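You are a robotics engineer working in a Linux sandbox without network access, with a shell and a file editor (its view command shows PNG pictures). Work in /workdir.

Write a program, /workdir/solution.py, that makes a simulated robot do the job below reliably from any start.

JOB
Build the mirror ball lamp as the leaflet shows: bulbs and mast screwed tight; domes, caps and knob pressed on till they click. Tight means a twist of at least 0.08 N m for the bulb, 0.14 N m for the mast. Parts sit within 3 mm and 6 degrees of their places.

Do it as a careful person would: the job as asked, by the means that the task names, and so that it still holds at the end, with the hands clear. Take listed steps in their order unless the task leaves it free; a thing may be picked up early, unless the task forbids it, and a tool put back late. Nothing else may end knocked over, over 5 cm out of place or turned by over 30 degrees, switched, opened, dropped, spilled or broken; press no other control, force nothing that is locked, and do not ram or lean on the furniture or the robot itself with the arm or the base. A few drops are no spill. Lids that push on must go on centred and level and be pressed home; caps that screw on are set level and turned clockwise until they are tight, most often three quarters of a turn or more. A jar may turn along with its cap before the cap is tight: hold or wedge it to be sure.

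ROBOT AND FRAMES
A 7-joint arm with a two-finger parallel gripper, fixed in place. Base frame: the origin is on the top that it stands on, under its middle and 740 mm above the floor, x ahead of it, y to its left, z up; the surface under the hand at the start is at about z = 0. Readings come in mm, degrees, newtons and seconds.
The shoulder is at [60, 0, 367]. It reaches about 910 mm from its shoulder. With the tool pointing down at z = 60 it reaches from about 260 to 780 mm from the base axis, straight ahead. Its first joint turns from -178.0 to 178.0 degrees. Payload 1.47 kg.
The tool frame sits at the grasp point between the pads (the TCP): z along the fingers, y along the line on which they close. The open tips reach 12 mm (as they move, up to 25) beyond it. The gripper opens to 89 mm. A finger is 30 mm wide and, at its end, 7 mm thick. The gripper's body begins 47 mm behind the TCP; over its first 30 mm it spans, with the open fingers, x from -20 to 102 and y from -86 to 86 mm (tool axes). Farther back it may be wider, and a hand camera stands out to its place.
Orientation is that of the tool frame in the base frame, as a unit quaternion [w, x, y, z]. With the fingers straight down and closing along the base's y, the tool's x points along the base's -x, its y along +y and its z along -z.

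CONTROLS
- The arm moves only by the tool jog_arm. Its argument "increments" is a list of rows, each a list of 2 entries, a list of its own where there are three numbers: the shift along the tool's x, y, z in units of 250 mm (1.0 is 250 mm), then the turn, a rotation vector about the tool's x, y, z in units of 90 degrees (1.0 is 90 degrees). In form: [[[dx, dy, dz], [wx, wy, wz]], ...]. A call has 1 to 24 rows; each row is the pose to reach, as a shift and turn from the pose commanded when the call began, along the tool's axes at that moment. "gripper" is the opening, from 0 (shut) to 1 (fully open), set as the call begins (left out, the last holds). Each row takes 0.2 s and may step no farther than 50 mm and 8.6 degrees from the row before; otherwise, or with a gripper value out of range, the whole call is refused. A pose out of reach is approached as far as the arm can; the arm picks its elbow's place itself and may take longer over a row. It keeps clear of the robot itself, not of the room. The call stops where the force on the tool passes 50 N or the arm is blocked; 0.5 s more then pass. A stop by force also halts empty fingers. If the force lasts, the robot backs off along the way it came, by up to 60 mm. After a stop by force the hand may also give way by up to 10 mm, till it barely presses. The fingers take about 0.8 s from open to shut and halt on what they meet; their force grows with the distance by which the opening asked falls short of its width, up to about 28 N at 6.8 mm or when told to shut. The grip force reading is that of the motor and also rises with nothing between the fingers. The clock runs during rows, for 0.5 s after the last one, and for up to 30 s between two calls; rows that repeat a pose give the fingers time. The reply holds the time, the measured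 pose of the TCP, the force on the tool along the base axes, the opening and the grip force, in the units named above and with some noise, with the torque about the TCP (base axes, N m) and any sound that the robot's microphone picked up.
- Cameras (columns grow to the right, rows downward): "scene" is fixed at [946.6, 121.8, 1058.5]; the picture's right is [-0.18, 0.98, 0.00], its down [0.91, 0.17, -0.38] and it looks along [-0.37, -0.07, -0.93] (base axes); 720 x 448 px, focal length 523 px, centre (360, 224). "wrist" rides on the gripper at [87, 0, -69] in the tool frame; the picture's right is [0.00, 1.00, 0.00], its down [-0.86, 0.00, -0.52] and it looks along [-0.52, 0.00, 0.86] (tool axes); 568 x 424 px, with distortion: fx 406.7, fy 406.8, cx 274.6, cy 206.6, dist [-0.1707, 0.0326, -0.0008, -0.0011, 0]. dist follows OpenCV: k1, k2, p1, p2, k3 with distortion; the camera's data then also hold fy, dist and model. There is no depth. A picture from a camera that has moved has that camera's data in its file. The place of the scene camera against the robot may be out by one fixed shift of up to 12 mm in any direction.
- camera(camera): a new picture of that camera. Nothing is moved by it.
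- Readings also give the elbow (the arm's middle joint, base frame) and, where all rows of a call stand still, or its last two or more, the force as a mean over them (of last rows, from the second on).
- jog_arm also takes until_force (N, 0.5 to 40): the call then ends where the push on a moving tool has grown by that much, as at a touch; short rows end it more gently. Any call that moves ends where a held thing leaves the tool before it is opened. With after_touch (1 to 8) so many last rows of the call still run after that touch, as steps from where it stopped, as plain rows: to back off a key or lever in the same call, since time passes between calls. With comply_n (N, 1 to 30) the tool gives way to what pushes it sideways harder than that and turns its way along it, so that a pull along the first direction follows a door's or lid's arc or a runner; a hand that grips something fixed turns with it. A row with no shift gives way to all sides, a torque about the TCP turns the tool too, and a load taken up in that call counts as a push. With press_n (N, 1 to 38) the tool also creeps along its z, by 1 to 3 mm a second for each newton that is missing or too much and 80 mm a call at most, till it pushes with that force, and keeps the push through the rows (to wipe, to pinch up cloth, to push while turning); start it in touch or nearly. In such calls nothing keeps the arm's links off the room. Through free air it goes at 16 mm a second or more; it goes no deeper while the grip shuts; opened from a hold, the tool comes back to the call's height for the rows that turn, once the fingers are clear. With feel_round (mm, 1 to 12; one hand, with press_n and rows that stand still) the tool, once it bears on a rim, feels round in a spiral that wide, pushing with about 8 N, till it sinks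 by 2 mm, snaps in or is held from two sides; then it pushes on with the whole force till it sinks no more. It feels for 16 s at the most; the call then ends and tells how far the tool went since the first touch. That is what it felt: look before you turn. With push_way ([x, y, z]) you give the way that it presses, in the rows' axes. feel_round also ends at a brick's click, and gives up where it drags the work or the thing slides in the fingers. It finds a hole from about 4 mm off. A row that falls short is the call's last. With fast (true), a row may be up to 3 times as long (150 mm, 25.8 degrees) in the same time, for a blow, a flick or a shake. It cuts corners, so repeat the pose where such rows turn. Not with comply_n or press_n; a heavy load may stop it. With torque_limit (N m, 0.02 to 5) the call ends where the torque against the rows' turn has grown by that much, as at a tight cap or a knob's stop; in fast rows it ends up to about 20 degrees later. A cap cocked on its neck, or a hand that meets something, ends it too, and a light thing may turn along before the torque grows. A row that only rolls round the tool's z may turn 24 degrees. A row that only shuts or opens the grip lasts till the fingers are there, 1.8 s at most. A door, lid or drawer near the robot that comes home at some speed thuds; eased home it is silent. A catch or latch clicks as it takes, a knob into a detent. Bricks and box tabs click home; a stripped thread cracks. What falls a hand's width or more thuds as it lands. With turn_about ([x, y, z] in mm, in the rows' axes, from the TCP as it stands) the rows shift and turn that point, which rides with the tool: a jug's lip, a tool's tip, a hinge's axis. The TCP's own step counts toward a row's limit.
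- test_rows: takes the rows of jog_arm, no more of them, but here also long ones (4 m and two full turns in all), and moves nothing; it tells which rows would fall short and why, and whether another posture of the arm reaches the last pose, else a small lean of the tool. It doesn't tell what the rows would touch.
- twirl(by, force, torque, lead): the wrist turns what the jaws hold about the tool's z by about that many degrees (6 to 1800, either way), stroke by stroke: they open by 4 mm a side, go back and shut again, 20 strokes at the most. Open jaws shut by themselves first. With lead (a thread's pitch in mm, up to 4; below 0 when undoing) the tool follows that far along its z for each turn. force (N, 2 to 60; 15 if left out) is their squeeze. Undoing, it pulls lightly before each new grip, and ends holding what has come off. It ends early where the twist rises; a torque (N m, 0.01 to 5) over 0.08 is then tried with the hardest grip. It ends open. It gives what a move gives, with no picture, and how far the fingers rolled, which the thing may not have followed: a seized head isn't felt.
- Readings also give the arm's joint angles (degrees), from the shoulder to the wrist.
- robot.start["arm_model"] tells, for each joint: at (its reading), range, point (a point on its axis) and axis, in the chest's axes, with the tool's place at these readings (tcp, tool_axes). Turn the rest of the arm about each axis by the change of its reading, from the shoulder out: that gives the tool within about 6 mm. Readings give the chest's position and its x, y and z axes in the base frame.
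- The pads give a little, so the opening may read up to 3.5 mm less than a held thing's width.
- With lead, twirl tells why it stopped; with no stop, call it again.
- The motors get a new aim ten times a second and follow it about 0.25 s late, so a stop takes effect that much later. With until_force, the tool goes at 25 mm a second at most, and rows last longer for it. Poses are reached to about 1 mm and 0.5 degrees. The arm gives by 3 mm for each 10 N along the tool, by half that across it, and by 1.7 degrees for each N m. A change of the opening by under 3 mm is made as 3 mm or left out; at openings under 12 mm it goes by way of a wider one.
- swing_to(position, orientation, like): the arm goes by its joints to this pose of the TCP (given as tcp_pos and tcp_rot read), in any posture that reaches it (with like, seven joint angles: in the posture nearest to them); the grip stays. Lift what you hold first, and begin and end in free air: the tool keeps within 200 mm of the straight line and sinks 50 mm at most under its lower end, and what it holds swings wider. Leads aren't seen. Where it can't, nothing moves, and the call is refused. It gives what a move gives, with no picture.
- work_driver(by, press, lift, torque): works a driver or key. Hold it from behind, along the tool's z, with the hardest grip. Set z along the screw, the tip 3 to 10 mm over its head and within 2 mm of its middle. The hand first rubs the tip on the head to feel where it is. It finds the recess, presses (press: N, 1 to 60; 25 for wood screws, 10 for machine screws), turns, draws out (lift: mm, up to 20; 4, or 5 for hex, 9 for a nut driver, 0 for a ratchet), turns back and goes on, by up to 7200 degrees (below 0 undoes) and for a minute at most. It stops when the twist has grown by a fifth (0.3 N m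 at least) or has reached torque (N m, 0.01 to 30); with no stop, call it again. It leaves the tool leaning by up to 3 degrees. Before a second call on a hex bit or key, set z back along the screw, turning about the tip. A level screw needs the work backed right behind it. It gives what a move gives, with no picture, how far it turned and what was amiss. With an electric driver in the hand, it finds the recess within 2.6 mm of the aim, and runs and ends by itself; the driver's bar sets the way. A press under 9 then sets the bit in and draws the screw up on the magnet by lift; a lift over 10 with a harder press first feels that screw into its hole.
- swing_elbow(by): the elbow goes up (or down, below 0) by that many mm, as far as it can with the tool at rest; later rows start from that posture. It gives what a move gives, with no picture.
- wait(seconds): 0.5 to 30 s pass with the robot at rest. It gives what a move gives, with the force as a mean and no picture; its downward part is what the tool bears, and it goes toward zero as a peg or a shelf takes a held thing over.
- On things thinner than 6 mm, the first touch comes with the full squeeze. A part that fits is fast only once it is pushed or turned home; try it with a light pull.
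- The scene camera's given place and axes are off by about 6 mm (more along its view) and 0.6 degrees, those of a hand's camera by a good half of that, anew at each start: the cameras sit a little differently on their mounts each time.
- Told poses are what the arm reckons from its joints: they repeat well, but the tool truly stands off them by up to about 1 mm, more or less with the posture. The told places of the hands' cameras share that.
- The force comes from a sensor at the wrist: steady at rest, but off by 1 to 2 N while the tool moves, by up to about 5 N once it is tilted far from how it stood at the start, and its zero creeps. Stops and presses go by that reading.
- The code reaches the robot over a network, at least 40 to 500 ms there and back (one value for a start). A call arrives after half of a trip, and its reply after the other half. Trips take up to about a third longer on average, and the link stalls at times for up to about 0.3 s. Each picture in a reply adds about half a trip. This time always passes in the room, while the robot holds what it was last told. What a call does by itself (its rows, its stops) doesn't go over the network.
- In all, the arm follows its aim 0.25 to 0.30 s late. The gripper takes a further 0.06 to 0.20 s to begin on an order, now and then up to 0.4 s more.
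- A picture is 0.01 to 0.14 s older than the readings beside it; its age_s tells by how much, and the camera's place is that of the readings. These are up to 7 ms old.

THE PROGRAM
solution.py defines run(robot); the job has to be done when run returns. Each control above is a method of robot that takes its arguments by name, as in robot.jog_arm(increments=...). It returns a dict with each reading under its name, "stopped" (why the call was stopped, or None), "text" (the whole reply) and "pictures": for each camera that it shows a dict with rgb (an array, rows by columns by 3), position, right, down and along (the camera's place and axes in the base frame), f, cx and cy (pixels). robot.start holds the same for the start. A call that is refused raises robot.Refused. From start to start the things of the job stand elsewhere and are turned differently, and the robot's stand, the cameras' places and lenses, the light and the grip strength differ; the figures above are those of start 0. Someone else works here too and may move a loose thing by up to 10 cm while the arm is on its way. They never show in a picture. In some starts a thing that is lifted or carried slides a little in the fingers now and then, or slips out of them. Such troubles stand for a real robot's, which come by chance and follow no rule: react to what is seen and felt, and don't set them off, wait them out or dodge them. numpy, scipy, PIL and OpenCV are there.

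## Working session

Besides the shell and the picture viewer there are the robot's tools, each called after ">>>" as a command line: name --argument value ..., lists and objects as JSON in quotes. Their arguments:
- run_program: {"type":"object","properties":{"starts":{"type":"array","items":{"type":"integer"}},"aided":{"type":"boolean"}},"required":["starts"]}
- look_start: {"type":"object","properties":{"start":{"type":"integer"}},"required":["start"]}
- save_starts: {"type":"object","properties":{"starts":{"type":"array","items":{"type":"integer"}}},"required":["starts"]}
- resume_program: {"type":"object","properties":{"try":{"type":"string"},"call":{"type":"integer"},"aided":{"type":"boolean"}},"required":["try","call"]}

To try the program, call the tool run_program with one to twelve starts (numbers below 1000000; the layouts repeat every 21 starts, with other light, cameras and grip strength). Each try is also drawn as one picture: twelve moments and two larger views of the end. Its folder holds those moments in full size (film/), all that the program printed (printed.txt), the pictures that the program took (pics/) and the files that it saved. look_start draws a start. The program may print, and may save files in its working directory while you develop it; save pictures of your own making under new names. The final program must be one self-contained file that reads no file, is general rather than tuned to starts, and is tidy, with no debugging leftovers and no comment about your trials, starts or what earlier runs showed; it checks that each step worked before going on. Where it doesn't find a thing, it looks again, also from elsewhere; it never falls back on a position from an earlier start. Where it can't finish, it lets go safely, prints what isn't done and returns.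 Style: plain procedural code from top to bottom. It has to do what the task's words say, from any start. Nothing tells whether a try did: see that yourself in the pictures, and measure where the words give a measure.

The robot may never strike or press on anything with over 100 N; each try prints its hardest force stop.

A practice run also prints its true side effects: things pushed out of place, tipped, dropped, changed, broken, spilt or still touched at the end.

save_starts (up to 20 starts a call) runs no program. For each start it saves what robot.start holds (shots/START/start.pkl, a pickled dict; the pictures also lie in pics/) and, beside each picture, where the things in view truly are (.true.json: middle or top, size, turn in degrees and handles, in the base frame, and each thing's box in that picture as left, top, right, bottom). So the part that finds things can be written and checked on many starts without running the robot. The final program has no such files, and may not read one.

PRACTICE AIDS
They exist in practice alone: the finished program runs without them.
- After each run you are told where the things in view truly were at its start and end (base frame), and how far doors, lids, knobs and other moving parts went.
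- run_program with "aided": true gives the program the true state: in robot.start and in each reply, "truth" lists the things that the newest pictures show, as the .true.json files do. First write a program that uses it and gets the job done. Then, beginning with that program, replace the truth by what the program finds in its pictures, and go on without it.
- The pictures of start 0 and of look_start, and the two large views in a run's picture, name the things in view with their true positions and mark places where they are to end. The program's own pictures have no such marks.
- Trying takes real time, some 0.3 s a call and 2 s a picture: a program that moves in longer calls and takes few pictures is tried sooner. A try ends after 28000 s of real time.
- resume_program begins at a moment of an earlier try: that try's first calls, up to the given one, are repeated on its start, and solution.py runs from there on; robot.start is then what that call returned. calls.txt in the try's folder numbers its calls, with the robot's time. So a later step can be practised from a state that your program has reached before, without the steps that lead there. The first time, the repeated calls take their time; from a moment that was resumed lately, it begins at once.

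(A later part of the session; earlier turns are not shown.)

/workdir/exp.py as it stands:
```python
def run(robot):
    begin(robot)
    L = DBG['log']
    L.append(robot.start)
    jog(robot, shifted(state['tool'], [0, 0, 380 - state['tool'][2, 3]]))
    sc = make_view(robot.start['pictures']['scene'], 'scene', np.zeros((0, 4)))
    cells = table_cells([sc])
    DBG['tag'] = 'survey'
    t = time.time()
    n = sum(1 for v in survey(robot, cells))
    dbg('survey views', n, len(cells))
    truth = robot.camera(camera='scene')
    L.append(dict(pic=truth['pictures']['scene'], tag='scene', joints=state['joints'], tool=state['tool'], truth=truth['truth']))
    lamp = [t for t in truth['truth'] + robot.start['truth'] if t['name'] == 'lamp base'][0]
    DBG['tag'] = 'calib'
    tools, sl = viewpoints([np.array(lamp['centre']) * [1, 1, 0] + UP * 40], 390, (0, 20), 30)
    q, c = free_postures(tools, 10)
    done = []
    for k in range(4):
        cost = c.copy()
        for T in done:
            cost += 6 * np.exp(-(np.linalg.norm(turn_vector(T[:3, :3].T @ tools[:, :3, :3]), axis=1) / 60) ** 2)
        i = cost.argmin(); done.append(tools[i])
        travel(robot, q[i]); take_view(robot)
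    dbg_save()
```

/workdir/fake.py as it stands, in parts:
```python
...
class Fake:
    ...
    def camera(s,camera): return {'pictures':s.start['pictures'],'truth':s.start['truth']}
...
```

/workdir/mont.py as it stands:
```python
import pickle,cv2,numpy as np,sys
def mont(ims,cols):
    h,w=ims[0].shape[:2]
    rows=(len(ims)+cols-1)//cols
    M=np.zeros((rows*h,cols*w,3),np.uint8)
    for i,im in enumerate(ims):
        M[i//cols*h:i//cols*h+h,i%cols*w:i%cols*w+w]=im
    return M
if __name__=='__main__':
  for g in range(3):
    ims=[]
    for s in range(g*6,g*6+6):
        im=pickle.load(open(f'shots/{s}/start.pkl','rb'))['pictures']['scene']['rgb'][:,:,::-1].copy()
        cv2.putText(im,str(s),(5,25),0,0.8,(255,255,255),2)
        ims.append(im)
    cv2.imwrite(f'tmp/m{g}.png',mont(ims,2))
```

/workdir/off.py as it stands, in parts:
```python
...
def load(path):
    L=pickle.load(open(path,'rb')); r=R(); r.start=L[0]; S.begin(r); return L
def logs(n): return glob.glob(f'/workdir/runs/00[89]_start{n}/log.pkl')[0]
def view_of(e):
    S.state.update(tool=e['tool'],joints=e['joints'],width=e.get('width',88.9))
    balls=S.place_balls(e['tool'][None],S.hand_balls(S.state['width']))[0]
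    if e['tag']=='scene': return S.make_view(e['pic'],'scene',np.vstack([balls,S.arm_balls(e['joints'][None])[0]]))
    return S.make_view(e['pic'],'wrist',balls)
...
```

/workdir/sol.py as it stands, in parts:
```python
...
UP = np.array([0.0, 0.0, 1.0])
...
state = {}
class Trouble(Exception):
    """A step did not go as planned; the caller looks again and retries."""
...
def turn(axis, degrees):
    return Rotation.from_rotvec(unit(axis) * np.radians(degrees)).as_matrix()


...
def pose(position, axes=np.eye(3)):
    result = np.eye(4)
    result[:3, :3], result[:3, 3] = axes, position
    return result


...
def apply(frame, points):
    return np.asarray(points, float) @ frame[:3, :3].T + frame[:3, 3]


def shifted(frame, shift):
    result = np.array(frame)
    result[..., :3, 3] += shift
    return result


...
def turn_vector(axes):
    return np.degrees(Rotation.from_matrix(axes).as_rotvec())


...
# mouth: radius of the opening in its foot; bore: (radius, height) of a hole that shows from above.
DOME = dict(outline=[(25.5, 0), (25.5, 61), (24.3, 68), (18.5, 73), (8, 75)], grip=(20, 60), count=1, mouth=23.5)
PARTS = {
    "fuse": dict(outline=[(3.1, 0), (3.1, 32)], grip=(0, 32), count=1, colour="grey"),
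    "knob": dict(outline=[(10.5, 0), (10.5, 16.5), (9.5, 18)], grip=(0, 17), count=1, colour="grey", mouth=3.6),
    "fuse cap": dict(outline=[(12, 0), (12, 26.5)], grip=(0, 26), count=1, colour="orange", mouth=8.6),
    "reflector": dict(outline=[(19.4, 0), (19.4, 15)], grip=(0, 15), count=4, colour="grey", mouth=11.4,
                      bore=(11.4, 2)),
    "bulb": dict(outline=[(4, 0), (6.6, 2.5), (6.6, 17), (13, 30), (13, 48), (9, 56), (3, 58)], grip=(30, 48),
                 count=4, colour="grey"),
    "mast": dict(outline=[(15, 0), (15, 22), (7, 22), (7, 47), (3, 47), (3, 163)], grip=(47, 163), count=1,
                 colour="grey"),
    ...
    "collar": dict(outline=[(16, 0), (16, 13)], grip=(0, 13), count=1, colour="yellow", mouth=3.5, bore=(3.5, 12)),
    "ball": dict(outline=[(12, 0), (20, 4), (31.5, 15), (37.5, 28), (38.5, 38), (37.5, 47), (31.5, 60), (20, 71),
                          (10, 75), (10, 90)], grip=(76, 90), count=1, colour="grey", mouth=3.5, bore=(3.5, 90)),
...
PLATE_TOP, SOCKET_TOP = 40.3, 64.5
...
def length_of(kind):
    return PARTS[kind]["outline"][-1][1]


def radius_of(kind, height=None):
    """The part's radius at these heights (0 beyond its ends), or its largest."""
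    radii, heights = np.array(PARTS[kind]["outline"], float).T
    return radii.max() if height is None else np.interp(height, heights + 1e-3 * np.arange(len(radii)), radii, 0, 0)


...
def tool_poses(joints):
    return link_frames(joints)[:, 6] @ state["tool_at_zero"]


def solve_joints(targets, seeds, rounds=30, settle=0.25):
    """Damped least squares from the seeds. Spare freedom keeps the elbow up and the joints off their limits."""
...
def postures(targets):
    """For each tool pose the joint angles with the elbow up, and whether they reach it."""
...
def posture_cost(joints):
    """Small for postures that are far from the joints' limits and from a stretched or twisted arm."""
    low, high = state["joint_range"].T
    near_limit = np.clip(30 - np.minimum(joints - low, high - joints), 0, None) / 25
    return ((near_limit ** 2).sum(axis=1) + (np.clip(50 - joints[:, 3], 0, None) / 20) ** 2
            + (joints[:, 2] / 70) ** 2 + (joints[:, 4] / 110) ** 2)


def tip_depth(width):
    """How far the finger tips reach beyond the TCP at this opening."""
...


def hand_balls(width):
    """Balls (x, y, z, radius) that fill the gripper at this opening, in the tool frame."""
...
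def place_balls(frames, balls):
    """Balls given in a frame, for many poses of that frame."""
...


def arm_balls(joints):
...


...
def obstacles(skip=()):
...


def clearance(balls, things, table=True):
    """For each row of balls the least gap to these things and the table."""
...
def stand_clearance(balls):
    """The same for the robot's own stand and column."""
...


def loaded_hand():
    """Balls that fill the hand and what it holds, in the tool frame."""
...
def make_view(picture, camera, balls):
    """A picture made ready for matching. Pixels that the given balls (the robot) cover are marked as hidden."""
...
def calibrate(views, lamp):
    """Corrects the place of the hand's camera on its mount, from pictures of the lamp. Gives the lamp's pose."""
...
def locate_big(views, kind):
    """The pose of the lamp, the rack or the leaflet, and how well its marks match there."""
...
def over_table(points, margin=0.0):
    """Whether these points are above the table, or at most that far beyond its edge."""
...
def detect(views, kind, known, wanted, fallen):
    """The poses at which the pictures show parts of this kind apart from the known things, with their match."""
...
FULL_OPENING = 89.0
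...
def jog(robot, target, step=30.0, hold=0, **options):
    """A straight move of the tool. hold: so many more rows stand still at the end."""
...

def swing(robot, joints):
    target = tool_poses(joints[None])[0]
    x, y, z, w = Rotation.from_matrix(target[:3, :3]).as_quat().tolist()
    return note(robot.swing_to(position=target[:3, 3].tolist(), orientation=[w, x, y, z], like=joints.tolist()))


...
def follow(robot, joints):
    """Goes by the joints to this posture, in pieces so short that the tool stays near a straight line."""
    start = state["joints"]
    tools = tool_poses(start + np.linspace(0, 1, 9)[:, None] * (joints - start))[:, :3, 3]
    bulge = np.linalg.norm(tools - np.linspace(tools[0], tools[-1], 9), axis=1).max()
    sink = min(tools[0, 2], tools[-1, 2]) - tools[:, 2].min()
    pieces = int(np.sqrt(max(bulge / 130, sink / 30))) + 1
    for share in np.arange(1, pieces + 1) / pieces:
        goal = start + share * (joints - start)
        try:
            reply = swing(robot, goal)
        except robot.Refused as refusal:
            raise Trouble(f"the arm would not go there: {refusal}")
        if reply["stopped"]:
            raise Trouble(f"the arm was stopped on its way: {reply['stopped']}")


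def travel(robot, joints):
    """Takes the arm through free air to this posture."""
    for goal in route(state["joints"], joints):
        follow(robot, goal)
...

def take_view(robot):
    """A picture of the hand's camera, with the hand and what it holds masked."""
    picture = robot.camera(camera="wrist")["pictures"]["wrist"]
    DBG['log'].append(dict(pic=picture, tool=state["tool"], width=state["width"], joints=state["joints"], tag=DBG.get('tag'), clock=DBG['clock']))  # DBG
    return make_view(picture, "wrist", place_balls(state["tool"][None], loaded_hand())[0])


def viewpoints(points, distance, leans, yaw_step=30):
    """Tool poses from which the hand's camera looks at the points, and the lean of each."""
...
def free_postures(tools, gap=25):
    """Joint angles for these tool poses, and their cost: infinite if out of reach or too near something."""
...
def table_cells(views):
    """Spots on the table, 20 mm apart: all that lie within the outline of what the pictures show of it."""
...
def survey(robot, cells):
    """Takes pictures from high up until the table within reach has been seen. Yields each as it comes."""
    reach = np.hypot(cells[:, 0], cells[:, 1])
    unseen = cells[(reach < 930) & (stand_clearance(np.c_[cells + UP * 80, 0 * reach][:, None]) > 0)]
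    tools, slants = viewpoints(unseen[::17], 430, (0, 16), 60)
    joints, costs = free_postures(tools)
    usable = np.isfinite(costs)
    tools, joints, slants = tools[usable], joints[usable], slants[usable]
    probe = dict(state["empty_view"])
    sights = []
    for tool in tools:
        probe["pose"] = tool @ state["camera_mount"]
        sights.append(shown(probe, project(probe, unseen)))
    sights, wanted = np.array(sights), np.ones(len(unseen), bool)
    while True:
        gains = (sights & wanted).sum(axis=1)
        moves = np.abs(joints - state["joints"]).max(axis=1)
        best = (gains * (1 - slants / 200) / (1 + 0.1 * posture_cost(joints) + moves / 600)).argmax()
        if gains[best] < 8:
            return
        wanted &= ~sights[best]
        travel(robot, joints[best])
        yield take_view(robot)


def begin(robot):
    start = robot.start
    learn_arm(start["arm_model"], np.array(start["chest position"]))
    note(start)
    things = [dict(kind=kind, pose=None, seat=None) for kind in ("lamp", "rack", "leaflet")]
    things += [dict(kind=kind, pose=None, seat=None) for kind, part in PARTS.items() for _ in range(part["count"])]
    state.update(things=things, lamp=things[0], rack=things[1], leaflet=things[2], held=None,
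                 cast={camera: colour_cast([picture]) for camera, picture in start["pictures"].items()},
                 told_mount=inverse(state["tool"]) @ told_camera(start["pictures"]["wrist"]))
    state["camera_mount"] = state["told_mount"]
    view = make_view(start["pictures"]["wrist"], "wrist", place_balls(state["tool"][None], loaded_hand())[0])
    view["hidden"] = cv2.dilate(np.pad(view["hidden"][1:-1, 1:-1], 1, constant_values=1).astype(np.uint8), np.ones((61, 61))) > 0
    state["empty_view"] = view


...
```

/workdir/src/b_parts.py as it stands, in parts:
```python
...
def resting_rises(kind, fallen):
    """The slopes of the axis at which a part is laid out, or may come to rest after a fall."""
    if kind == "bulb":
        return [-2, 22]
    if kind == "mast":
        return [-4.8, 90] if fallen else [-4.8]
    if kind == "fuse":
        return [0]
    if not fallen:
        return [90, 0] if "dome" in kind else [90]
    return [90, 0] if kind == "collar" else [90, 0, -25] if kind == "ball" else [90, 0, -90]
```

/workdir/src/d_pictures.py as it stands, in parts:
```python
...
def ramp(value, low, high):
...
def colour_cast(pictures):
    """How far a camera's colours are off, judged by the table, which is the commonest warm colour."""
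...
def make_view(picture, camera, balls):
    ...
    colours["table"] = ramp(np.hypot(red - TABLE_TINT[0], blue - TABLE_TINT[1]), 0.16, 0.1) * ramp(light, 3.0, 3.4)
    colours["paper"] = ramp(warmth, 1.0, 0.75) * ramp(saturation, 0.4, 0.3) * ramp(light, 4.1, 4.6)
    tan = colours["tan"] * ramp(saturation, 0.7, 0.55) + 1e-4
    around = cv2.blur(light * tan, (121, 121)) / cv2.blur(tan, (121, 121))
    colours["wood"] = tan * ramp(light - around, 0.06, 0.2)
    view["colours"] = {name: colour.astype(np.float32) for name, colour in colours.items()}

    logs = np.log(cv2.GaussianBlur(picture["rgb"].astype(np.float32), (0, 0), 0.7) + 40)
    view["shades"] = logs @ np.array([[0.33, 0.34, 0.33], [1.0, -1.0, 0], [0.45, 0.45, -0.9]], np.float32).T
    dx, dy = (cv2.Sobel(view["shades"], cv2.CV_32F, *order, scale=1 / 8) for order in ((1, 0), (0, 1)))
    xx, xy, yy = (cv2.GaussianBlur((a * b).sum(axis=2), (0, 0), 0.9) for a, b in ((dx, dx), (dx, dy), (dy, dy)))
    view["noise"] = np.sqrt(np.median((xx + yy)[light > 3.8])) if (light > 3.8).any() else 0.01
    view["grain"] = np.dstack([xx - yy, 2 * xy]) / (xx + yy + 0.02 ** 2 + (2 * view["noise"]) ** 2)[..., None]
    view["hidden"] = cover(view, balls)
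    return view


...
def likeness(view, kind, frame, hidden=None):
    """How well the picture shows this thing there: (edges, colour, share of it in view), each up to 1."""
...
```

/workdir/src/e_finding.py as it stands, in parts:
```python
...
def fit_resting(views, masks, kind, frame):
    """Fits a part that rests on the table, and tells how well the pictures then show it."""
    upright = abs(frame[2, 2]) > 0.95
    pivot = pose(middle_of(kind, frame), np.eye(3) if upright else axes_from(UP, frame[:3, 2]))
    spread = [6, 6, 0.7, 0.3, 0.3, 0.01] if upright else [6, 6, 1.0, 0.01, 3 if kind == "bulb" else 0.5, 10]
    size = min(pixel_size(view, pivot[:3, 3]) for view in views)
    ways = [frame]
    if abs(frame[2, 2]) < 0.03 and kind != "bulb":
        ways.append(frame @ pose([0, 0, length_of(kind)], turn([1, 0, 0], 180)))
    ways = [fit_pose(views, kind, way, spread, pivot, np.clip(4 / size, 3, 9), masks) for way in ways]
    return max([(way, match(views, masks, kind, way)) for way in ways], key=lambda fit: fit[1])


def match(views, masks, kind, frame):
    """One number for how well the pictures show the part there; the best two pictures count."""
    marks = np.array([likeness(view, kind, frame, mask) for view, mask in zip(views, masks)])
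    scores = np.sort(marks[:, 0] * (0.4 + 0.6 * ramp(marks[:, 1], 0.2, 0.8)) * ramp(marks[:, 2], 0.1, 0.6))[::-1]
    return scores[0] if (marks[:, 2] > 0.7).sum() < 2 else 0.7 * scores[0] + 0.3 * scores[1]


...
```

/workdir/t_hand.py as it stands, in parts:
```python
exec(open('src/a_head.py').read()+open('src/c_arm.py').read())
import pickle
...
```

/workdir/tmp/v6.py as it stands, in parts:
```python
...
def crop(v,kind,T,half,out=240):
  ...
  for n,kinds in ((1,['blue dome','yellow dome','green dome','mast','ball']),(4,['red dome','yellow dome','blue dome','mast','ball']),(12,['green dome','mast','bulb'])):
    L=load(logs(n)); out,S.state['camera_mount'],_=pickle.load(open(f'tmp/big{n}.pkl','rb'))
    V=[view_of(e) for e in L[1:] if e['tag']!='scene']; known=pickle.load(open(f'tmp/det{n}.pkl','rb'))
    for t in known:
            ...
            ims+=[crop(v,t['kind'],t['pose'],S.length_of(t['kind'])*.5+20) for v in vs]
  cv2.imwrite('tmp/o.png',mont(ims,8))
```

```bash
cd /workdir && python3 - <<'E'
p='src/b_parts.py'; s=open(p).read()
s=s.replace('outline=[(25.5, 0), (25.5, 61), (24.3, 68), (18.5, 73), (8, 75)], grip=(20, 60), count=1, mouth=23.5','outline=[(24.4, 0), (24.3, 60), (22.6, 66.4), (17.8, 71.6), (8.9, 74)], grip=(25, 60), count=1, mouth=22.8')
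s=s.replace('[(4, 0), (6.6, 2.5), (6.6, 17), (13, 30), (13, 48), (9, 56), (3, 58)], grip=(30, 48)','[(3.4, 0), (6.4, 2), (6.4, 15.5), (12.6, 29), (12.6, 48), (7.8, 54.5), (3.6, 56.5)], grip=(29, 48)')
s=s.replace('[(15, 0), (15, 22), (7, 22), (7, 47), (3, 47), (3, 163)], grip=(47, 163)','[(15, 0), (15, 21), (7, 21), (7, 45), (3, 45), (3, 162)], grip=(0, 21)')
s=s.replace('(31.5, 15), (37.5, 28), (38.5, 38), (37.5, 47), (31.5, 60), (20, 71),','(32.5, 15), (38.2, 27.5), (39, 38), (38.2, 47.3), (32.3, 60.5), (20.3, 71.5),')
open(p,'w').write(s)

p='src/f_motion.py'; s=open(p).read()
s=s.replace('''        try:
            reply = swing(robot, goal)
        except robot.Refused as refusal:
            raise Trouble(f"the arm would not go there: {refusal}")
''','''        try:
            reply = swing(robot, goal)
        except robot.Refused:
            dbg('swing refused', state["joints"], goal)  # DBG
            steps = np.linspace(state["joints"], goal, int(np.abs(goal - state["joints"]).max() / 20) + 2)[1:]
            for tool in tool_poses(steps):
                reply = jog(robot, tool)
                if reply["stopped"]:
                    break
''')
s=s.replace('''def swing(robot, joints):''','''def settle(robot, target, within=0.3):
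    """Moves to the pose, and again as long as the tool reads off it sideways."""
    for _ in range(4):
        reply = jog(robot, target, step=15)
        if reply["stopped"] or np.linalg.norm((state["tool"] - target)[:2, 3]) < within:
            break
    return reply


def swing(robot, joints):''')
open(p,'w').write(s)

p='src/c_arm.py'; s=open(p).read()
s=s.replace('''+ (np.clip(50 - joints[:, 3], 0, None) / 20) ** 2
''','''+ (np.clip(np.abs(joints[:, 3] - 100) - 50, 0, None) / 15) ** 2
''')
open(p,'w').write(s)

p='src/g_looking.py'; s=open(p).read()
i=s.index('def begin(robot):')
s=s[:i]+'''def look_at(robot, point, distance, leans=(0, 20), unlike=()):
    """A picture of this point from an easy posture; if it can be, from another side than the given pictures."""
    for farther in (1, 1.25, 1.6):
        tools, slants = viewpoints([point], distance * farther, leans)
        joints, costs = free_postures(tools)
        costs += slants / 40
        for view in unlike:
            turns = np.linalg.norm(turn_vector(view["tool"][:3, :3].T @ tools[:, :3, :3]), axis=1)
            costs += 6 * np.exp(-(turns / 60) ** 2)
        if np.isfinite(costs.min()):
            travel(robot, joints[costs.argmin()])
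            return take_view(robot)
    raise Trouble("no place to look from")


def set_lamp(frame):
    """Notes where the lamp stands, and with it the parts that are on it."""
    state["lamp"]["pose"] = frame
    for thing in state["things"]:
        if thing["seat"] is not None:
            thing["pose"] = frame @ thing["seat"]


def place_fuse():
    """A fuse that is still in the rack stands in its hole."""
    for thing in state["things"]:
        if thing["kind"] == "fuse" and thing.get("racked", True):
            thing["pose"] = shifted(state["rack"]["pose"], UP * 5)


def assign(views, kinds, wanted, fallen):
    """Gives the parts of these kinds whose place is not known the places at which the pictures show such parts."""
    for kind in sorted(kinds, key=SEARCH_ORDER.index):
        lost = [thing for thing in state["things"] if thing["kind"] == kind and thing["pose"] is None]
        if lost:
            found = detect(views, kind, obstacles(), wanted, fallen)
            dbg('assign', kind, [round(float(s), 2) for _, s in found[:len(lost) + 1]])  # DBG
            for thing, (frame, score) in zip(lost, found):
                if score > SURE:
                    thing["pose"] = frame


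def explore(robot):
    """Finds the lamp, the rack, the leaflet and the parts, and calibrates the hand's camera on the way."""
    jog(robot, shifted(state["tool"], UP * max(0, 380 - state["tool"][2, 3])))
    scene = make_view(robot.start["pictures"]["scene"], "scene", np.zeros((0, 4)))
    views = list(survey(robot, table_cells([scene])))
    picture = robot.camera(camera="scene")["pictures"]["scene"]
    robot_balls = np.vstack([place_balls(state["tool"][None], loaded_hand())[0], arm_balls(state["joints"][None])[0]])
    scene = make_view(picture, "scene", robot_balls)
    state["table"] = table_cells(views + [scene])
    state["leaflet"]["pose"] = locate_big(views + [scene], "leaflet")[0]
    lamp = locate_big(views, "lamp")[0]
    set_lamp(lamp)
    close = []
    for leans in ((0,), (0, 25), (25,), (25,)):
        close.append(look_at(robot, apply(lamp, UP * PLATE_TOP), 280, leans, close))
    views += close
    set_lamp(calibrate(views, lamp))
    state["rack"]["pose"] = locate_big(views, "rack")[0]
    place_fuse()
    assign(views, SEARCH_ORDER[:-1], lambda spots: over_table(spots, 35), False)


'''+s[i:]
s=s.replace('''def take_view(robot):''','''SEARCH_ORDER = ["blue dome", "green dome", "yellow dome", "red dome", "ball", "fuse cap", "collar", "top cap", "mast",
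                "bulb", "reflector", "knob", "fuse"]
SURE = 0.42  # The least match at which a part counts as seen.


def take_view(robot):''')
s=s.replace('viewpoints(unseen[::17], 430,','viewpoints(unseen[::17], 445,')
s=s.replace('''    DBG['log'].append(dict(pic=picture, tool=state["tool"], width=state["width"], joints=state["joints"], tag=DBG.get('tag'), clock=DBG['clock']))  # DBG
''','''    dbg_picture(picture)  # DBG
''')
open(p,'w').write(s)
E
cat > src/h_planning.py <<'E'
# ---------------------------------------------------------------- choosing grasps and ways to set down

BACK = 80.0  # How far the empty hand stands off a part when it looks at it.
PAD_HALF_WIDTH, PAD_LENGTH = 15.0, 36.0


def grasps_of(thing, steepest):
    """Ways to take a part by its grip: tool poses in the part's frame, their slants and their costs.

    The slant is the angle between the fingers and the part's axis; above 0 the camera is on the side of its foot.
    """
    kind = thing["kind"]
    low, high = PARTS[kind]["grip"]
    spins, slants, sides, depths = (grid.ravel() for grid in np.meshgrid(
        np.arange(0, 360, 15), np.arange(-steepest, steepest + 1, 10), (-7, 0, 7), (1.5, 4, 7, 11, 16, 22)))
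    axes = Rotation.from_euler("ZY", np.column_stack([spins, slants + 180]), degrees=True).as_matrix()
    width = 2 * radius_of(kind, (low + high) / 2)
    middles = np.column_stack([sides, 0 * sides, tip_depth(width) - depths])
    grasps = np.tile(np.eye(4), (len(axes), 1, 1))
    grasps[:, :3, :3], grasps[:, :3, 3] = axes, UP * (low + high) / 2 - np.einsum("nab,nb->na", axes, middles)
    line = middles[:, None] + axes[:, None, 2] * np.linspace(-0.5, 0.5, 21)[:, None] * (high - low)
    behind = tip_depth(width) - line[..., 2]
    touching = ((np.abs(line[..., 0]) < PAD_HALF_WIDTH - 2) & (behind > 1) & (behind < PAD_LENGTH)).mean(axis=1)
    heights = (thing["pose"][:3, :3] @ axes)[:, 2]
    costs = 4 * (1 - touching) ** 2 + (sides / 9) ** 2 + 1.5 / depths + depths / 60 + (heights[:, 1] / 0.2) ** 2
    usable = (touching > 0.45) & (heights[:, 2] < -0.3) & (np.abs(heights[:, 1]) < 0.6)
    usable &= (sides == 0) | (np.abs(slants) >= 30)
    return grasps[usable], slants[usable], costs[usable]


def rate(tools, shut, opening, things, lift):
    """Rates tool poses at which the fingers shut or open. The hand must be free there, straight above and behind.

    Gives the joint angles at the pose, so much above it and behind it, and the costs.
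    """
    joints, costs = np.zeros((len(tools), 3, 7)), np.full(len(tools), np.inf)
    narrow, wide = hand_balls(shut), hand_balls(opening)
    balls = place_balls(tools, np.vstack([narrow, wide]))
    live = np.flatnonzero((balls[..., 2] - balls[..., 3]).min(axis=1) > 2)
    gaps = np.minimum(clearance(balls[live], things, table=False), stand_clearance(balls[live]) - 8)
    live, gaps = live[gaps > 0.8], gaps[gaps > 0.8]
    if not len(live):
        return joints, costs
    tools = tools[live]
    at, free = postures(tools)
    joints[live, 0], strain = at, posture_cost(at)
    for i, (way, hand) in enumerate([(UP * lift, narrow), (-BACK * tools[:, :3, 2], wide)]):
        joints[live, i + 1], reached = solve_joints(shifted(tools, way), at, rounds=12, settle=0)
        free &= reached
        strain = np.maximum(strain, posture_cost(joints[live, i + 1]))
        for share in (0.2, 0.5, 1):
            passing = place_balls(shifted(tools, way * share)[free], hand)
            gaps[free] = np.minimum(gaps[free], np.minimum(clearance(passing, things), stand_clearance(passing) - 8))
    body = place_balls(tools[free], wide[wide[:, 3] > 10])
    roomy = np.minimum(clearance(body, things), clearance(arm_balls(at[free]), things) - 12)
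    costs[live[free]] = np.where((roomy > 2) & (gaps[free] > 0.8), strain[free] + 6 / (gaps[free] + 1) + 12 / (np.abs(roomy) + 2), np.inf)
    return joints, costs


def upright_poses(frames):
    """These poses, each turned about its own z in steps."""
    return np.array([frame @ pose([0, 0, 0], turn(UP, yaw)) for frame in frames for yaw in range(0, 360, 15)])


def rate_places(thing, grasp, places, lift):
    """Rates these poses of a part that is held in this grasp."""
    shut = 2 * radius_of(thing["kind"], np.mean(PARTS[thing["kind"]]["grip"]))
    return rate(places @ grasp, shut, shut + 10, obstacles([thing]), lift)


def plan_grasp(thing, steepest, places=None, lift=60, slant_cost=1.0):
    """The best grasp of a part that also serves to bring it to one of the places, or None.

    It is given as: the tool's pose in the part's frame, the opening, and the joint angles behind the part.
    """
    kind = thing["kind"]
    shut = 2 * radius_of(kind, np.mean(PARTS[kind]["grip"]))
    grasps, slants, costs = grasps_of(thing, steepest)
    itself = [dict(kind=kind, pose=np.eye(4))]
    usable = clearance(place_balls(grasps, hand_balls(shut)), itself, table=False) > -1.5
    grasps, slants, costs = grasps[usable], slants[usable], costs[usable] + slant_cost * (slants[usable] / 30) ** 2
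    options = []
    for spare, extra in ((18, 0), (7, 1.5)):
        opening = min(max(shut + spare, 16), FULL_OPENING)
        joints, reach_costs = rate(thing["pose"] @ grasps, shut, opening, obstacles([thing]), 60)
        totals = costs + reach_costs + extra + np.abs(joints[:, 2] - state["joints"]).max(axis=1) / 400
        options += [(totals[i], slants[i], grasps[i], opening, joints[i, 2]) for i in np.flatnonzero(np.isfinite(totals))]
    best, least, tried = None, np.inf, []
    for cost, slant, *option in sorted(options, key=lambda option: option[0]):
        if cost < least and tried.count(slant) < 2:
            tried.append(slant)
            cost += 0 if places is None else rate_places(thing, option[0], places, lift)[1].min()
            if cost < least:
                best, least = option, cost
                DBG['plan'] = (round(float(cost), 1), int(slant), option[1])  # DBG
    return best


E
cat > src/z_dbg.py <<'E'
import pickle, time, os, base64
DBG = dict(log=[], t0=time.time(), clock=0, verbose=False, n=0, tag='', out=None)
def dbg(*a):
    line = f"[{DBG['n']:4d}|{DBG['clock']:6.1f}] " + ' '.join(str(np.round(x, 2).tolist() if isinstance(x, (np.ndarray, float, np.floating)) else x) for x in a)
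    if DBG['out'] is None: print(line, flush=True)
    else: DBG['out'].write(line + '\n'); DBG['out'].flush()
def dbg_reply(reply):
    DBG['clock'] = reply['clock']
    extra = {k: v for k, v in reply.items() if k not in ('text', 'clock', 'tcp_pos', 'tcp_rot', 'ft_force', 'ft_torque', 'width', 'grasp_force', 'joint angles', 'elbow', "joints allow a turn about the tool's z of", 'chest position', 'chest axes', 'truth', 'pictures', 'arm_model', 'mean force') and v is not None}
    if extra or DBG['verbose']:
        dbg('   .', reply['tcp_pos'], 'F', reply['ft_force'], 'T', reply['ft_torque'], 'w', reply['width'], 'g', reply['grasp_force'], extra or '')
def dbg_picture(picture):
    if DBG['out'] is None: return
    e = dict(pic={k: v for k, v in picture.items() if k != 'rgb'}, png=cv2.imencode('.png', picture['rgb'])[1], tool=state['tool'], width=state['width'], joints=state['joints'], tag=DBG['tag'], n=DBG['n'], state=dbg_state())
    with open('views.pkl', 'ab') as f: pickle.dump(e, f)
def dbg_state():
    return {k: v for k, v in state.items() if k != 'empty_view'}
def dbg_checkpoint(name):
    if DBG['out'] is None: return
    dbg('checkpoint', name)
    pickle.dump((DBG['n'], dbg_state()), open(f"ckpt_{DBG['n']}.pkl", 'wb'))
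class Counting:
    def __init__(self, robot):
        self.robot, self.start, self.Refused = robot, robot.start, robot.Refused
        DBG['out'] = open('dbg.txt', 'w')
    def __getattr__(self, name):
        def call(**k):
            DBG['n'] += 1
            r = getattr(self.robot, name)(**k)
            if 'truth' in r: DBG['truth'] = r['truth']
            DBG['text'] = r.get('text')
            return r
        return call
def dbg_restore(robot):
    if 'CKPT' not in globals(): return False
    DBG['n'], saved = pickle.loads(base64.b64decode(CKPT))
    state.update(saved)
    state['empty_view'] = None
    return True
E
cat > build.sh <<'E'
#!/bin/bash
# usage: build.sh experiment-file [checkpoint]
cd /workdir
cat src/[a-y]_*.py src/z_dbg.py > sol.py
cat sol.py $1 > solution.py
if [ -n "$2" ]; then echo "CKPT = '$(base64 -w0 $2)'" >> solution.py; fi
python3 -c "import ast;ast.parse(open('solution.py').read())"
E
./build.sh exp.py
(python3 t_det.py 0 1 2 3 4 5 6 7 8 9 > tmp/a.txt & python3 t_det.py 10 12 13 14 15 16 17 18 19 20 > tmp/b.txt; wait) ; cat tmp/a.txt tmp/b.txt
```

```text
0 blu 0.83 |gre 0.76 |yel 0.76 |red 0.97 |bal 0.63 /0.29|fus 0.94 /0.16|col 0.85 |top 0.95 /0.16|mas 0.45 /0.36|bul 0.89 0.87 0.86 0.77 /0.33|ref 0.82 0.76 0.72 0.71 /0.27|kno 0.81 /0.37 t15
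1 blu 0.81 |gre 0.74 /0.03|yel 0.88 |red 0.91 |bal 0.59 /0.17|fus 0.90 /0.20|col 0.86 |top 0.93 |mas 0.75 /0.22|bul 0.91 0.91 0.82 0.76 /0.31|ref 0.81 0.79 0.79 0.78 /0.22|kno 0.80 /0.33 t13
2 blu 0.86 |gre 0.69 |yel 0.92 |red 0.93 |bal 0.64 /0.25|fus 0.91 /0.22|col 0.89 |top 0.93 |mas 0.54 /0.52|bul 0.91!3 0.86 0.82 0.77 /0.26|ref 0.84 0.83 0.80 0.74 /0.28|kno 0.77 /0.51 t14
3 blu 0.85 |gre 0.86 |yel 0.72 |red 0.81!3 |bal 0.69 /0.05|fus 0.78 /0.07|col 0.88 |top 0.91 /0.09|mas 0.62 /0.43|bul 0.91 0.90 0.85 0.85 /0.53|ref 0.78 0.71!3 0.71 0.70!3 /0.35|kno 0.74 /0.52 t16
4 blu 0.66 |gre 0.77 /0.22|yel 0.77!4 |red 0.88 |bal 0.66 /0.18|fus 0.91!3 /0.43|col 0.87 |top 0.91 /0.25|mas 0.50 /0.43|bul 0.87!3 0.87 0.85!3 0.82 /0.44|ref 0.78!3 0.77 0.71 0.68 /0.29|kno 0.80 /0.37 t12
5 blu 0.95 |gre 0.77!6 |yel 0.86 |red 0.92 |bal 0.62 /0.24|fus 0.92 /0.17|col 0.93 |top 0.93 |mas 0.67 /0.47|bul 0.89 0.88 0.88 0.83 /0.43|ref 0.85 0.84 0.83 0.79 /0.26|kno 0.76 /0.38 t13
6 blu 0.94 |gre 0.89 /0.21|yel 0.81 |red 0.86 |bal 0.65 /0.22|fus 0.91 /0.27|col 0.85 |top 0.95 |mas 0.65 /0.21|bul 0.83 0.82 0.81 0.78 /0.50|ref 0.79 0.77 0.76 0.74 /0.20|kno 0.79 /0.48 t17
7 blu 0.81 |gre 0.95 |yel 0.92 |red 0.83 |bal 0.63 /0.22|fus 0.89 /0.17|col 0.84 |top 0.87 |mas 0.55 /0.53|bul 0.89 0.89 0.83 0.79 /0.37|ref 0.81 0.79 0.78 0.77 /0.22|kno 0.73 /0.26 t15
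8 blu 0.82 |gre 0.78 |yel 0.88 |red 0.85 |bal 0.69 /0.19|fus 0.89 /0.16|col 0.90 |top 0.94 /0.18|mas 0.60 /0.59|bul 0.91 0.86 0.86 0.84 /0.50|ref 0.88 0.81 0.78 0.76 /0.30|kno 0.80 /0.34 t13
9 blu 0.65 |gre 0.79 |yel 0.60 |red 0.91 |bal 0.62 /0.19|fus 0.95 /0.20|col 0.88 |top 0.95 |mas 0.61 /0.61|bul 0.90 0.86 0.85 0.81 /0.49|ref 0.84 0.83 0.81 0.81 /0.29|kno 0.82 /0.41 t15
10 blu 0.86 |gre 0.85 |yel 0.79 |red 0.75 |bal 0.72 /0.22|fus 0.94 |col 0.89 |top 0.98 |mas 0.55 /0.35|bul 0.96 0.87 0.85 0.79 /0.34|ref 0.82 0.81 0.79 0.78 /0.28|kno 0.80 /0.43 t18
12 blu 0.76 |gre 0.63!7 |yel 0.89 |red 0.88 |bal 0.69 /0.22|fus 0.93 /0.18|col 0.88 |top 0.95 /0.26|mas 0.65 /0.61|bul 0.84 0.84 0.82 0.77 /0.50|ref 0.84 0.83 0.78 0.77 /0.27|kno 0.83 /0.50 t13
13 blu 0.97 |gre 0.87 |yel 0.90 |red 0.87 |bal 0.67 /0.15|fus 0.92 /0.30|col 0.89 |top 0.97 |mas 0.51 /0.30|bul 0.93 0.92 0.84 0.80 /0.32|ref 0.84 0.83 0.76 0.74 /0.18|kno 0.78 /0.34 t13
14 blu 0.80 |gre 0.70 /0.33|yel 0.83!3 |red 0.86 |bal 0.64 /0.22|fus 0.92 /0.05|col 0.85 |top 0.95 |mas 0.75 /0.66|bul 0.89 0.88 0.86 0.83 /0.46|ref 0.85 0.82 0.81 0.78 /0.37|kno 0.82 /0.61 t13
15 blu 0.69 |gre 0.67 /0.15|yel 0.84 |red 0.89 /0.15|bal 0.62 /0.20|fus 0.93 /0.18|col 0.90 |top 0.94 |mas 0.77 /0.28|bul 0.90 0.87 0.82 0.81 /0.47|ref 0.83 0.83 0.81 0.81 /0.30|kno 0.85 /0.26 t13
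16 blu 0.83 /0.10|gre 0.73 /0.17|yel 0.85 |red 0.94 |bal 0.64 /0.18|fus 0.93 /0.09|col 0.89 |top 0.96 /0.18|mas 0.56 /0.12|bul 0.88 0.85 0.85 0.82 /0.36|ref 0.83 0.78 0.74 0.72 /0.24|kno 0.83 /0.30 t13
17 blu 0.82 |gre 0.73 /0.40|yel 0.83 |red 0.85 |bal 0.63 /0.39|fus 0.97 |col 0.92 |top 0.95 |mas 0.58 /0.32|bul 0.87 0.86 0.83 0.83 /0.31|ref 0.86 0.85 0.84 0.83 /0.33|kno 0.83 /0.29 t16
18 blu 0.58 |gre 0.70 |yel 0.83 |red 0.86 |bal 0.60 /0.23|fus 0.93 /0.06|col 0.69 |top 0.91 |mas 0.46 /0.35|bul 0.90 0.85 0.84 0.83 /0.33|ref 0.83 0.68 0.67 0.66 /0.36|kno 0.84 /0.55 t13
19 blu 0.71 |gre 0.85 |yel 0.82 |red 0.73 |bal 0.66 /0.27|fus 0.88 /0.06|col 0.90 |top 0.91 /0.10|mas 0.55 /0.35|bul 0.87 0.84 0.84 0.81 /0.40|ref 0.80 0.78 0.75 0.75 /0.26|kno 0.80 /0.29 t13
20 blu 0.82 |gre 0.88!3 |yel 0.89 |red 0.88 |bal 0.67 /0.23|fus 0.94!3 /0.33|col 0.90 |top 0.96 /0.20|mas 0.76 /0.25|bul 0.88 0.86 0.85 0.82!3 /0.26|ref 0.85!3 0.83 0.81 0.81 /0.21|kno 0.86 /0.27 t13
```

```bash
cd /workdir && cat > tmp/v8.py <<'E'
import sys; sys.path.insert(0,'.'); sys.path.insert(0,'tmp')
from off import *
from v6 import crop
ims=[]
for n,kind in ((0,'mast'),(2,'mast'),(7,'mast'),(8,'mast'),(9,'mast'),(12,'mast'),(14,'knob'),(18,'knob'),(5,'green dome'),(12,'green dome'),(4,'yellow dome'),(18,'blue dome')):
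    L=load(logs(n)); out,S.state['camera_mount'],S.state['table']=pickle.load(open(f'tmp/big{n}.pkl','rb'))
    S.state['cast']['wrist']=S.colour_cast([e['pic'] for e in L[1:] if e['tag']=='survey'])
    V=[view_of(e) for e in L[1:] if e['tag']!='scene']; known=pickle.load(open(f'tmp/det{n}.pkl','rb'))
    known=known[:[t['kind'] for t in known].index(kind)]
    F=S.detect(V,kind,known,lambda p:S.over_table(p,35),False)
    for i in (0,1):
        T,sc=F[min(i,len(F)-1)]
        vs=sorted(V,key=lambda v:-np.prod(S.likeness(v,kind,T)))
        v=vs[0] if len(F)>1 else vs[i]
        im=crop(v,kind,T,S.length_of(kind)*.5+20); cv2.putText(im,f'{n} '+str(np.round(S.likeness(v,kind,T),2)),(3,14),0,.45,(255,255,255)); ims.append(im)
cv2.imwrite('tmp/o.png',mont(ims,8))
E
python3 tmp/v8.py && echo ok
```

```text
ok
```

View /workdir/tmp/o.png

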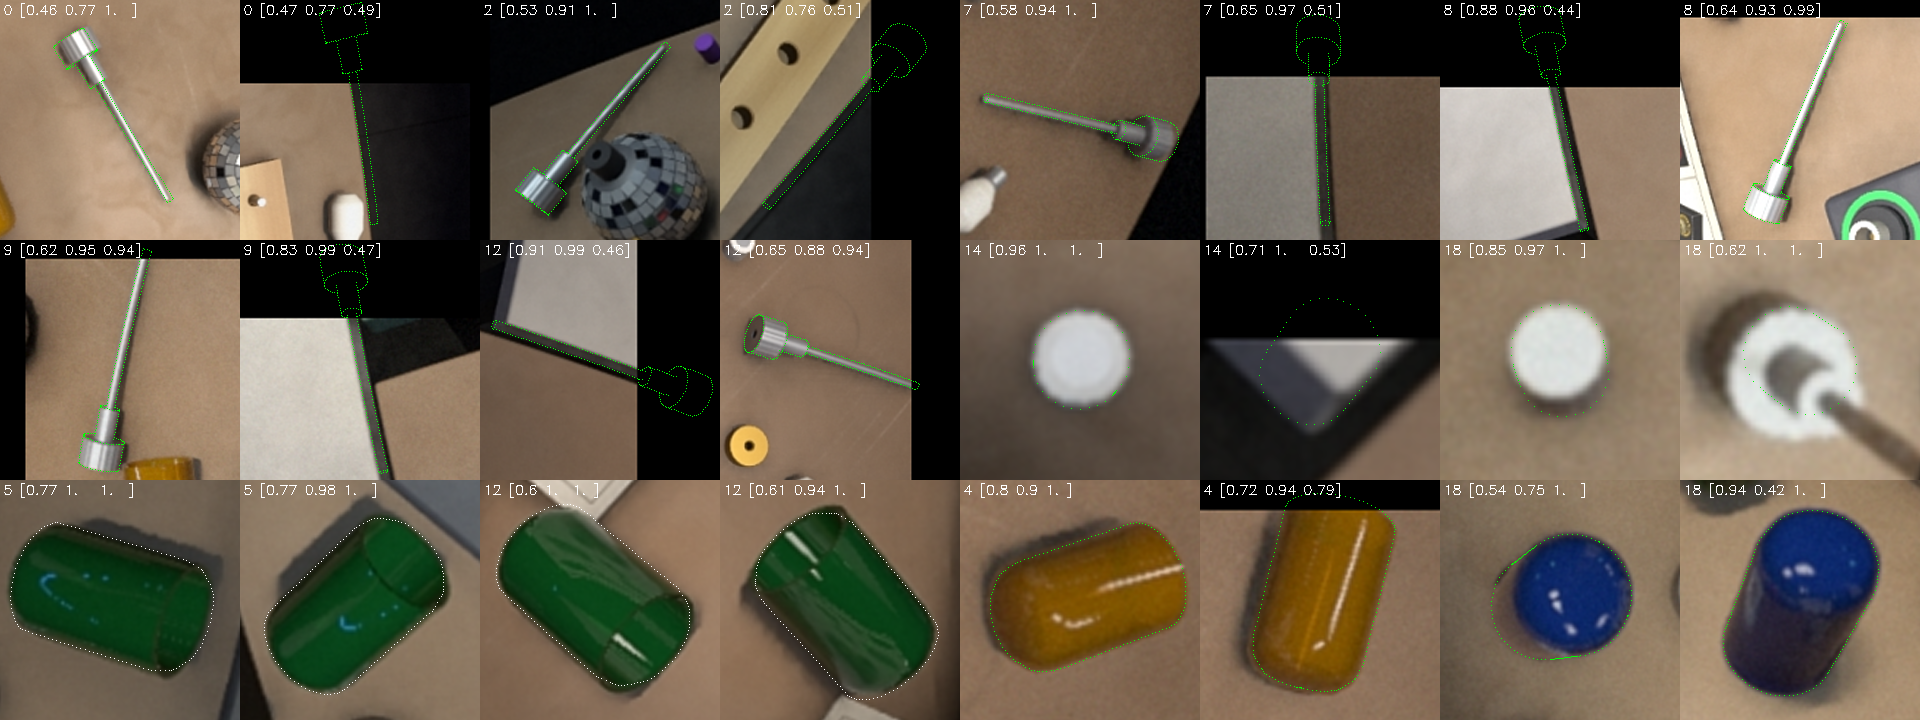

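```bash
cd /workdir && python3 - <<'E'
p='src/b_parts.py'; s=open(p).read()
s=s.replace('return [-4.8, 90] if fallen else [-4.8]','return [-4.3, 90]')
open(p,'w').write(s)
p='src/d_pictures.py'; s=open(p).read()
s=s.replace('[1.0, -1.0, 0], [0.45, 0.45, -0.9]]','[1.6, -1.6, 0], [0.8, 0.8, -1.6]]')
open(p,'w').write(s)
p='src/e_finding.py'; s=open(p).read()
s=s.replace('''    if abs(frame[2, 2]) < 0.03 and kind != "bulb":
        ways.append(frame @ pose([0, 0, length_of(kind)], turn([1, 0, 0], 180)))
''','''    if abs(frame[2, 2]) < 0.03 and kind != "bulb":  # End for end it looks nearly the same.
        ways += [frame @ pose([0, 0, length_of(kind) * share], turn([1, 0, 0], 180)) for share in (0.92, 1, 1.08)]
''')
s=s.replace('ramp(marks[:, 2], 0.1, 0.6))','ramp(marks[:, 2], 0.2, 0.8))')
open(p,'w').write(s)
E
./build.sh exp.py; sed -i 's/S.over_table(p,35)/S.over_table(p,5 if kind=="mast" else 25)/' t_det.py
(python3 t_det.py 0 1 2 3 4 5 6 7 8 9 > tmp/a.txt & python3 t_det.py 10 12 13 14 15 16 17 18 19 20 > tmp/b.txt; wait) ; cat tmp/a.txt tmp/b.txt | sed 's/0\.//g'
```

```text
0 blu 71 |gre 73 |yel 75 |red 96 |bal 69 /10|fus 89 /18|col 87 |top 94 /16|mas 71 /25|bul 92 91 89 81 /33|ref 84 83 75 73 /27|kno 82 /38 t20
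1 blu 73!3 |gre 70 /03|yel 86 |red 90 |bal 63 /10|fus 83 /18|col 85 |top 95 |mas 78 /20|bul 95 94 88 83 /31|ref 83 81 81 80 /22|kno 83 /30 t16
2 blu 81 |gre 69 |yel 90 |red 94 |bal 68 |fus 90 /20|col 89 |top 92 |mas 57 /35|bul 91 91 88 81 /31|ref 86 85 82 76 /28|kno 79 /34 t20
3 blu 79 |gre 87 |yel 70 |red 78!3 |bal 72 /05|fus 76 /07|col 93 |top 90 |mas 71 /01|bul 93 93 90 89 /33|ref 79 77 72 71 /18|kno 78 /49 t21
4 blu 62 |gre 64 |yel 69!4 |red 88 |bal 71 |fus 87!3 /22|col 88 |top 91 /24|mas 58 |bul 91 89!3 87!3 86 /47|ref 82 81 79!3 75 /12|kno 84 /35 t21
5 blu 91 |gre 74 |yel 86 |red 91 |bal 66 /16|fus 88 /16|col 95 |top 92 |mas 72 /35|bul 94 92 91 91 /32|ref 86 85 83 79 /27|kno 77 /38 t20
6 blu 84 |gre 83 /13|yel 76 |red 86 |bal 75 /21|fus 87 /23|col 88 |top 94 /08|mas 66 /25|bul 90 89 87 87 /49|ref 83 79 79 75 /19|kno 84 /33 t23
7 blu 80 |gre 93 |yel 92 |red 81 |bal 67 /19|fus 85 /15|col 86 |top 94 |mas 60 /17|bul 92 90 89 82 /39|ref 83 81 80 79 /20|kno 80 /26 t21
8 blu 77 |gre 75 |yel 90 |red 86 |bal 71 /19|fus 86 /16|col 91 |top 95 /19|mas 63 /36|bul 94 90 89 89 /35|ref 88 85 80 72 /31|kno 83 /29 t19
9 blu 59 |gre 73 |yel 56 |red 93 |bal 67 /15|fus 87 /17|col 90 |top 93 /21|mas 64 /49|bul 94 92 89 84 /33|ref 86 84 83 79 /25|kno 85 /41 t18
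10 blu 80 |gre 87 |yel 75 |red 75 |bal 76 /12|fus 92 |col 92 |top 97 |mas 61 /15|bul 91 89 86 82 /47|ref 85 82 80 79 /25|kno 84 /41 t20
12 blu 69 |gre 72 |yel 86 |red 88 |bal 72 /14|fus 89 /17|col 92 |top 93 /26|mas 67 /17|bul 89 87 83 82 /37|ref 83 81 78 78 /26|kno 85 /40 t15
13 blu 95 |gre 89 |yel 92 |red 83 |bal 70 /04|fus 88 /14|col 92 |top 96 |mas 55 /11|bul 94 94 88 84 /32|ref 85 84 78 78 /17|kno 83 /32 t19
14 blu 70 |gre 65!3 /33|yel 83!4 |red 79 |bal 68 /13|fus 88 /05|col 86 |top 94 |mas 72 /45|bul 94 92 91 88 /39|ref 86 84 82 82 /27|kno 83 /39 t17
15 blu 65 |gre 64!3 /10|yel 84 |red 89 /24|bal 66 /18|fus 88 /19|col 93 |top 95 |mas 78 /21|bul 92 92 85 85 /29|ref 84 83 83 83 /22|kno 86 /21 t20
16 blu 72 /11|gre 70 /18|yel 85 |red 92 |bal 66 /09|fus 88 /09|col 93 |top 94 /17|mas 57 /07|bul 91 86 86 84 /41|ref 85 79 79 75 /24|kno 87 /23 t15
17 blu 76 |gre 73 /29|yel 83 |red 87 |bal 67 /22|fus 93 |col 94 |top 96 |mas 61 /24|bul 92 90 87 87 /32|ref 87 86 86 86 /35|kno 85 /36 t19
18 blu 54 |gre 65 |yel 77 |red 83 |bal 64 /15|fus 88 /05|col 68 |top 91 |mas 63 /33|bul 92 90 88 87 /33|ref 84 72 71 69 /26|kno 87 /32 t15
19 blu 60!3 |gre 83!3 |yel 77 |red 74 |bal 69 /21|fus 84 /06|col 88 |top 96 /06|mas 60 /35|bul 92 89 88 88 /36|ref 82 80 79 76 /26|kno 85 /37 t16
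20 blu 69!3 |gre 80!3 |yel 86 |red 87 |bal 70 /22|fus 90!3 /32|col 93 |top 95 /19|mas 76 /23|bul 93 88 87 86!3 /32|ref 86!3 85 83 83 /21|kno 87 /25 t16
```

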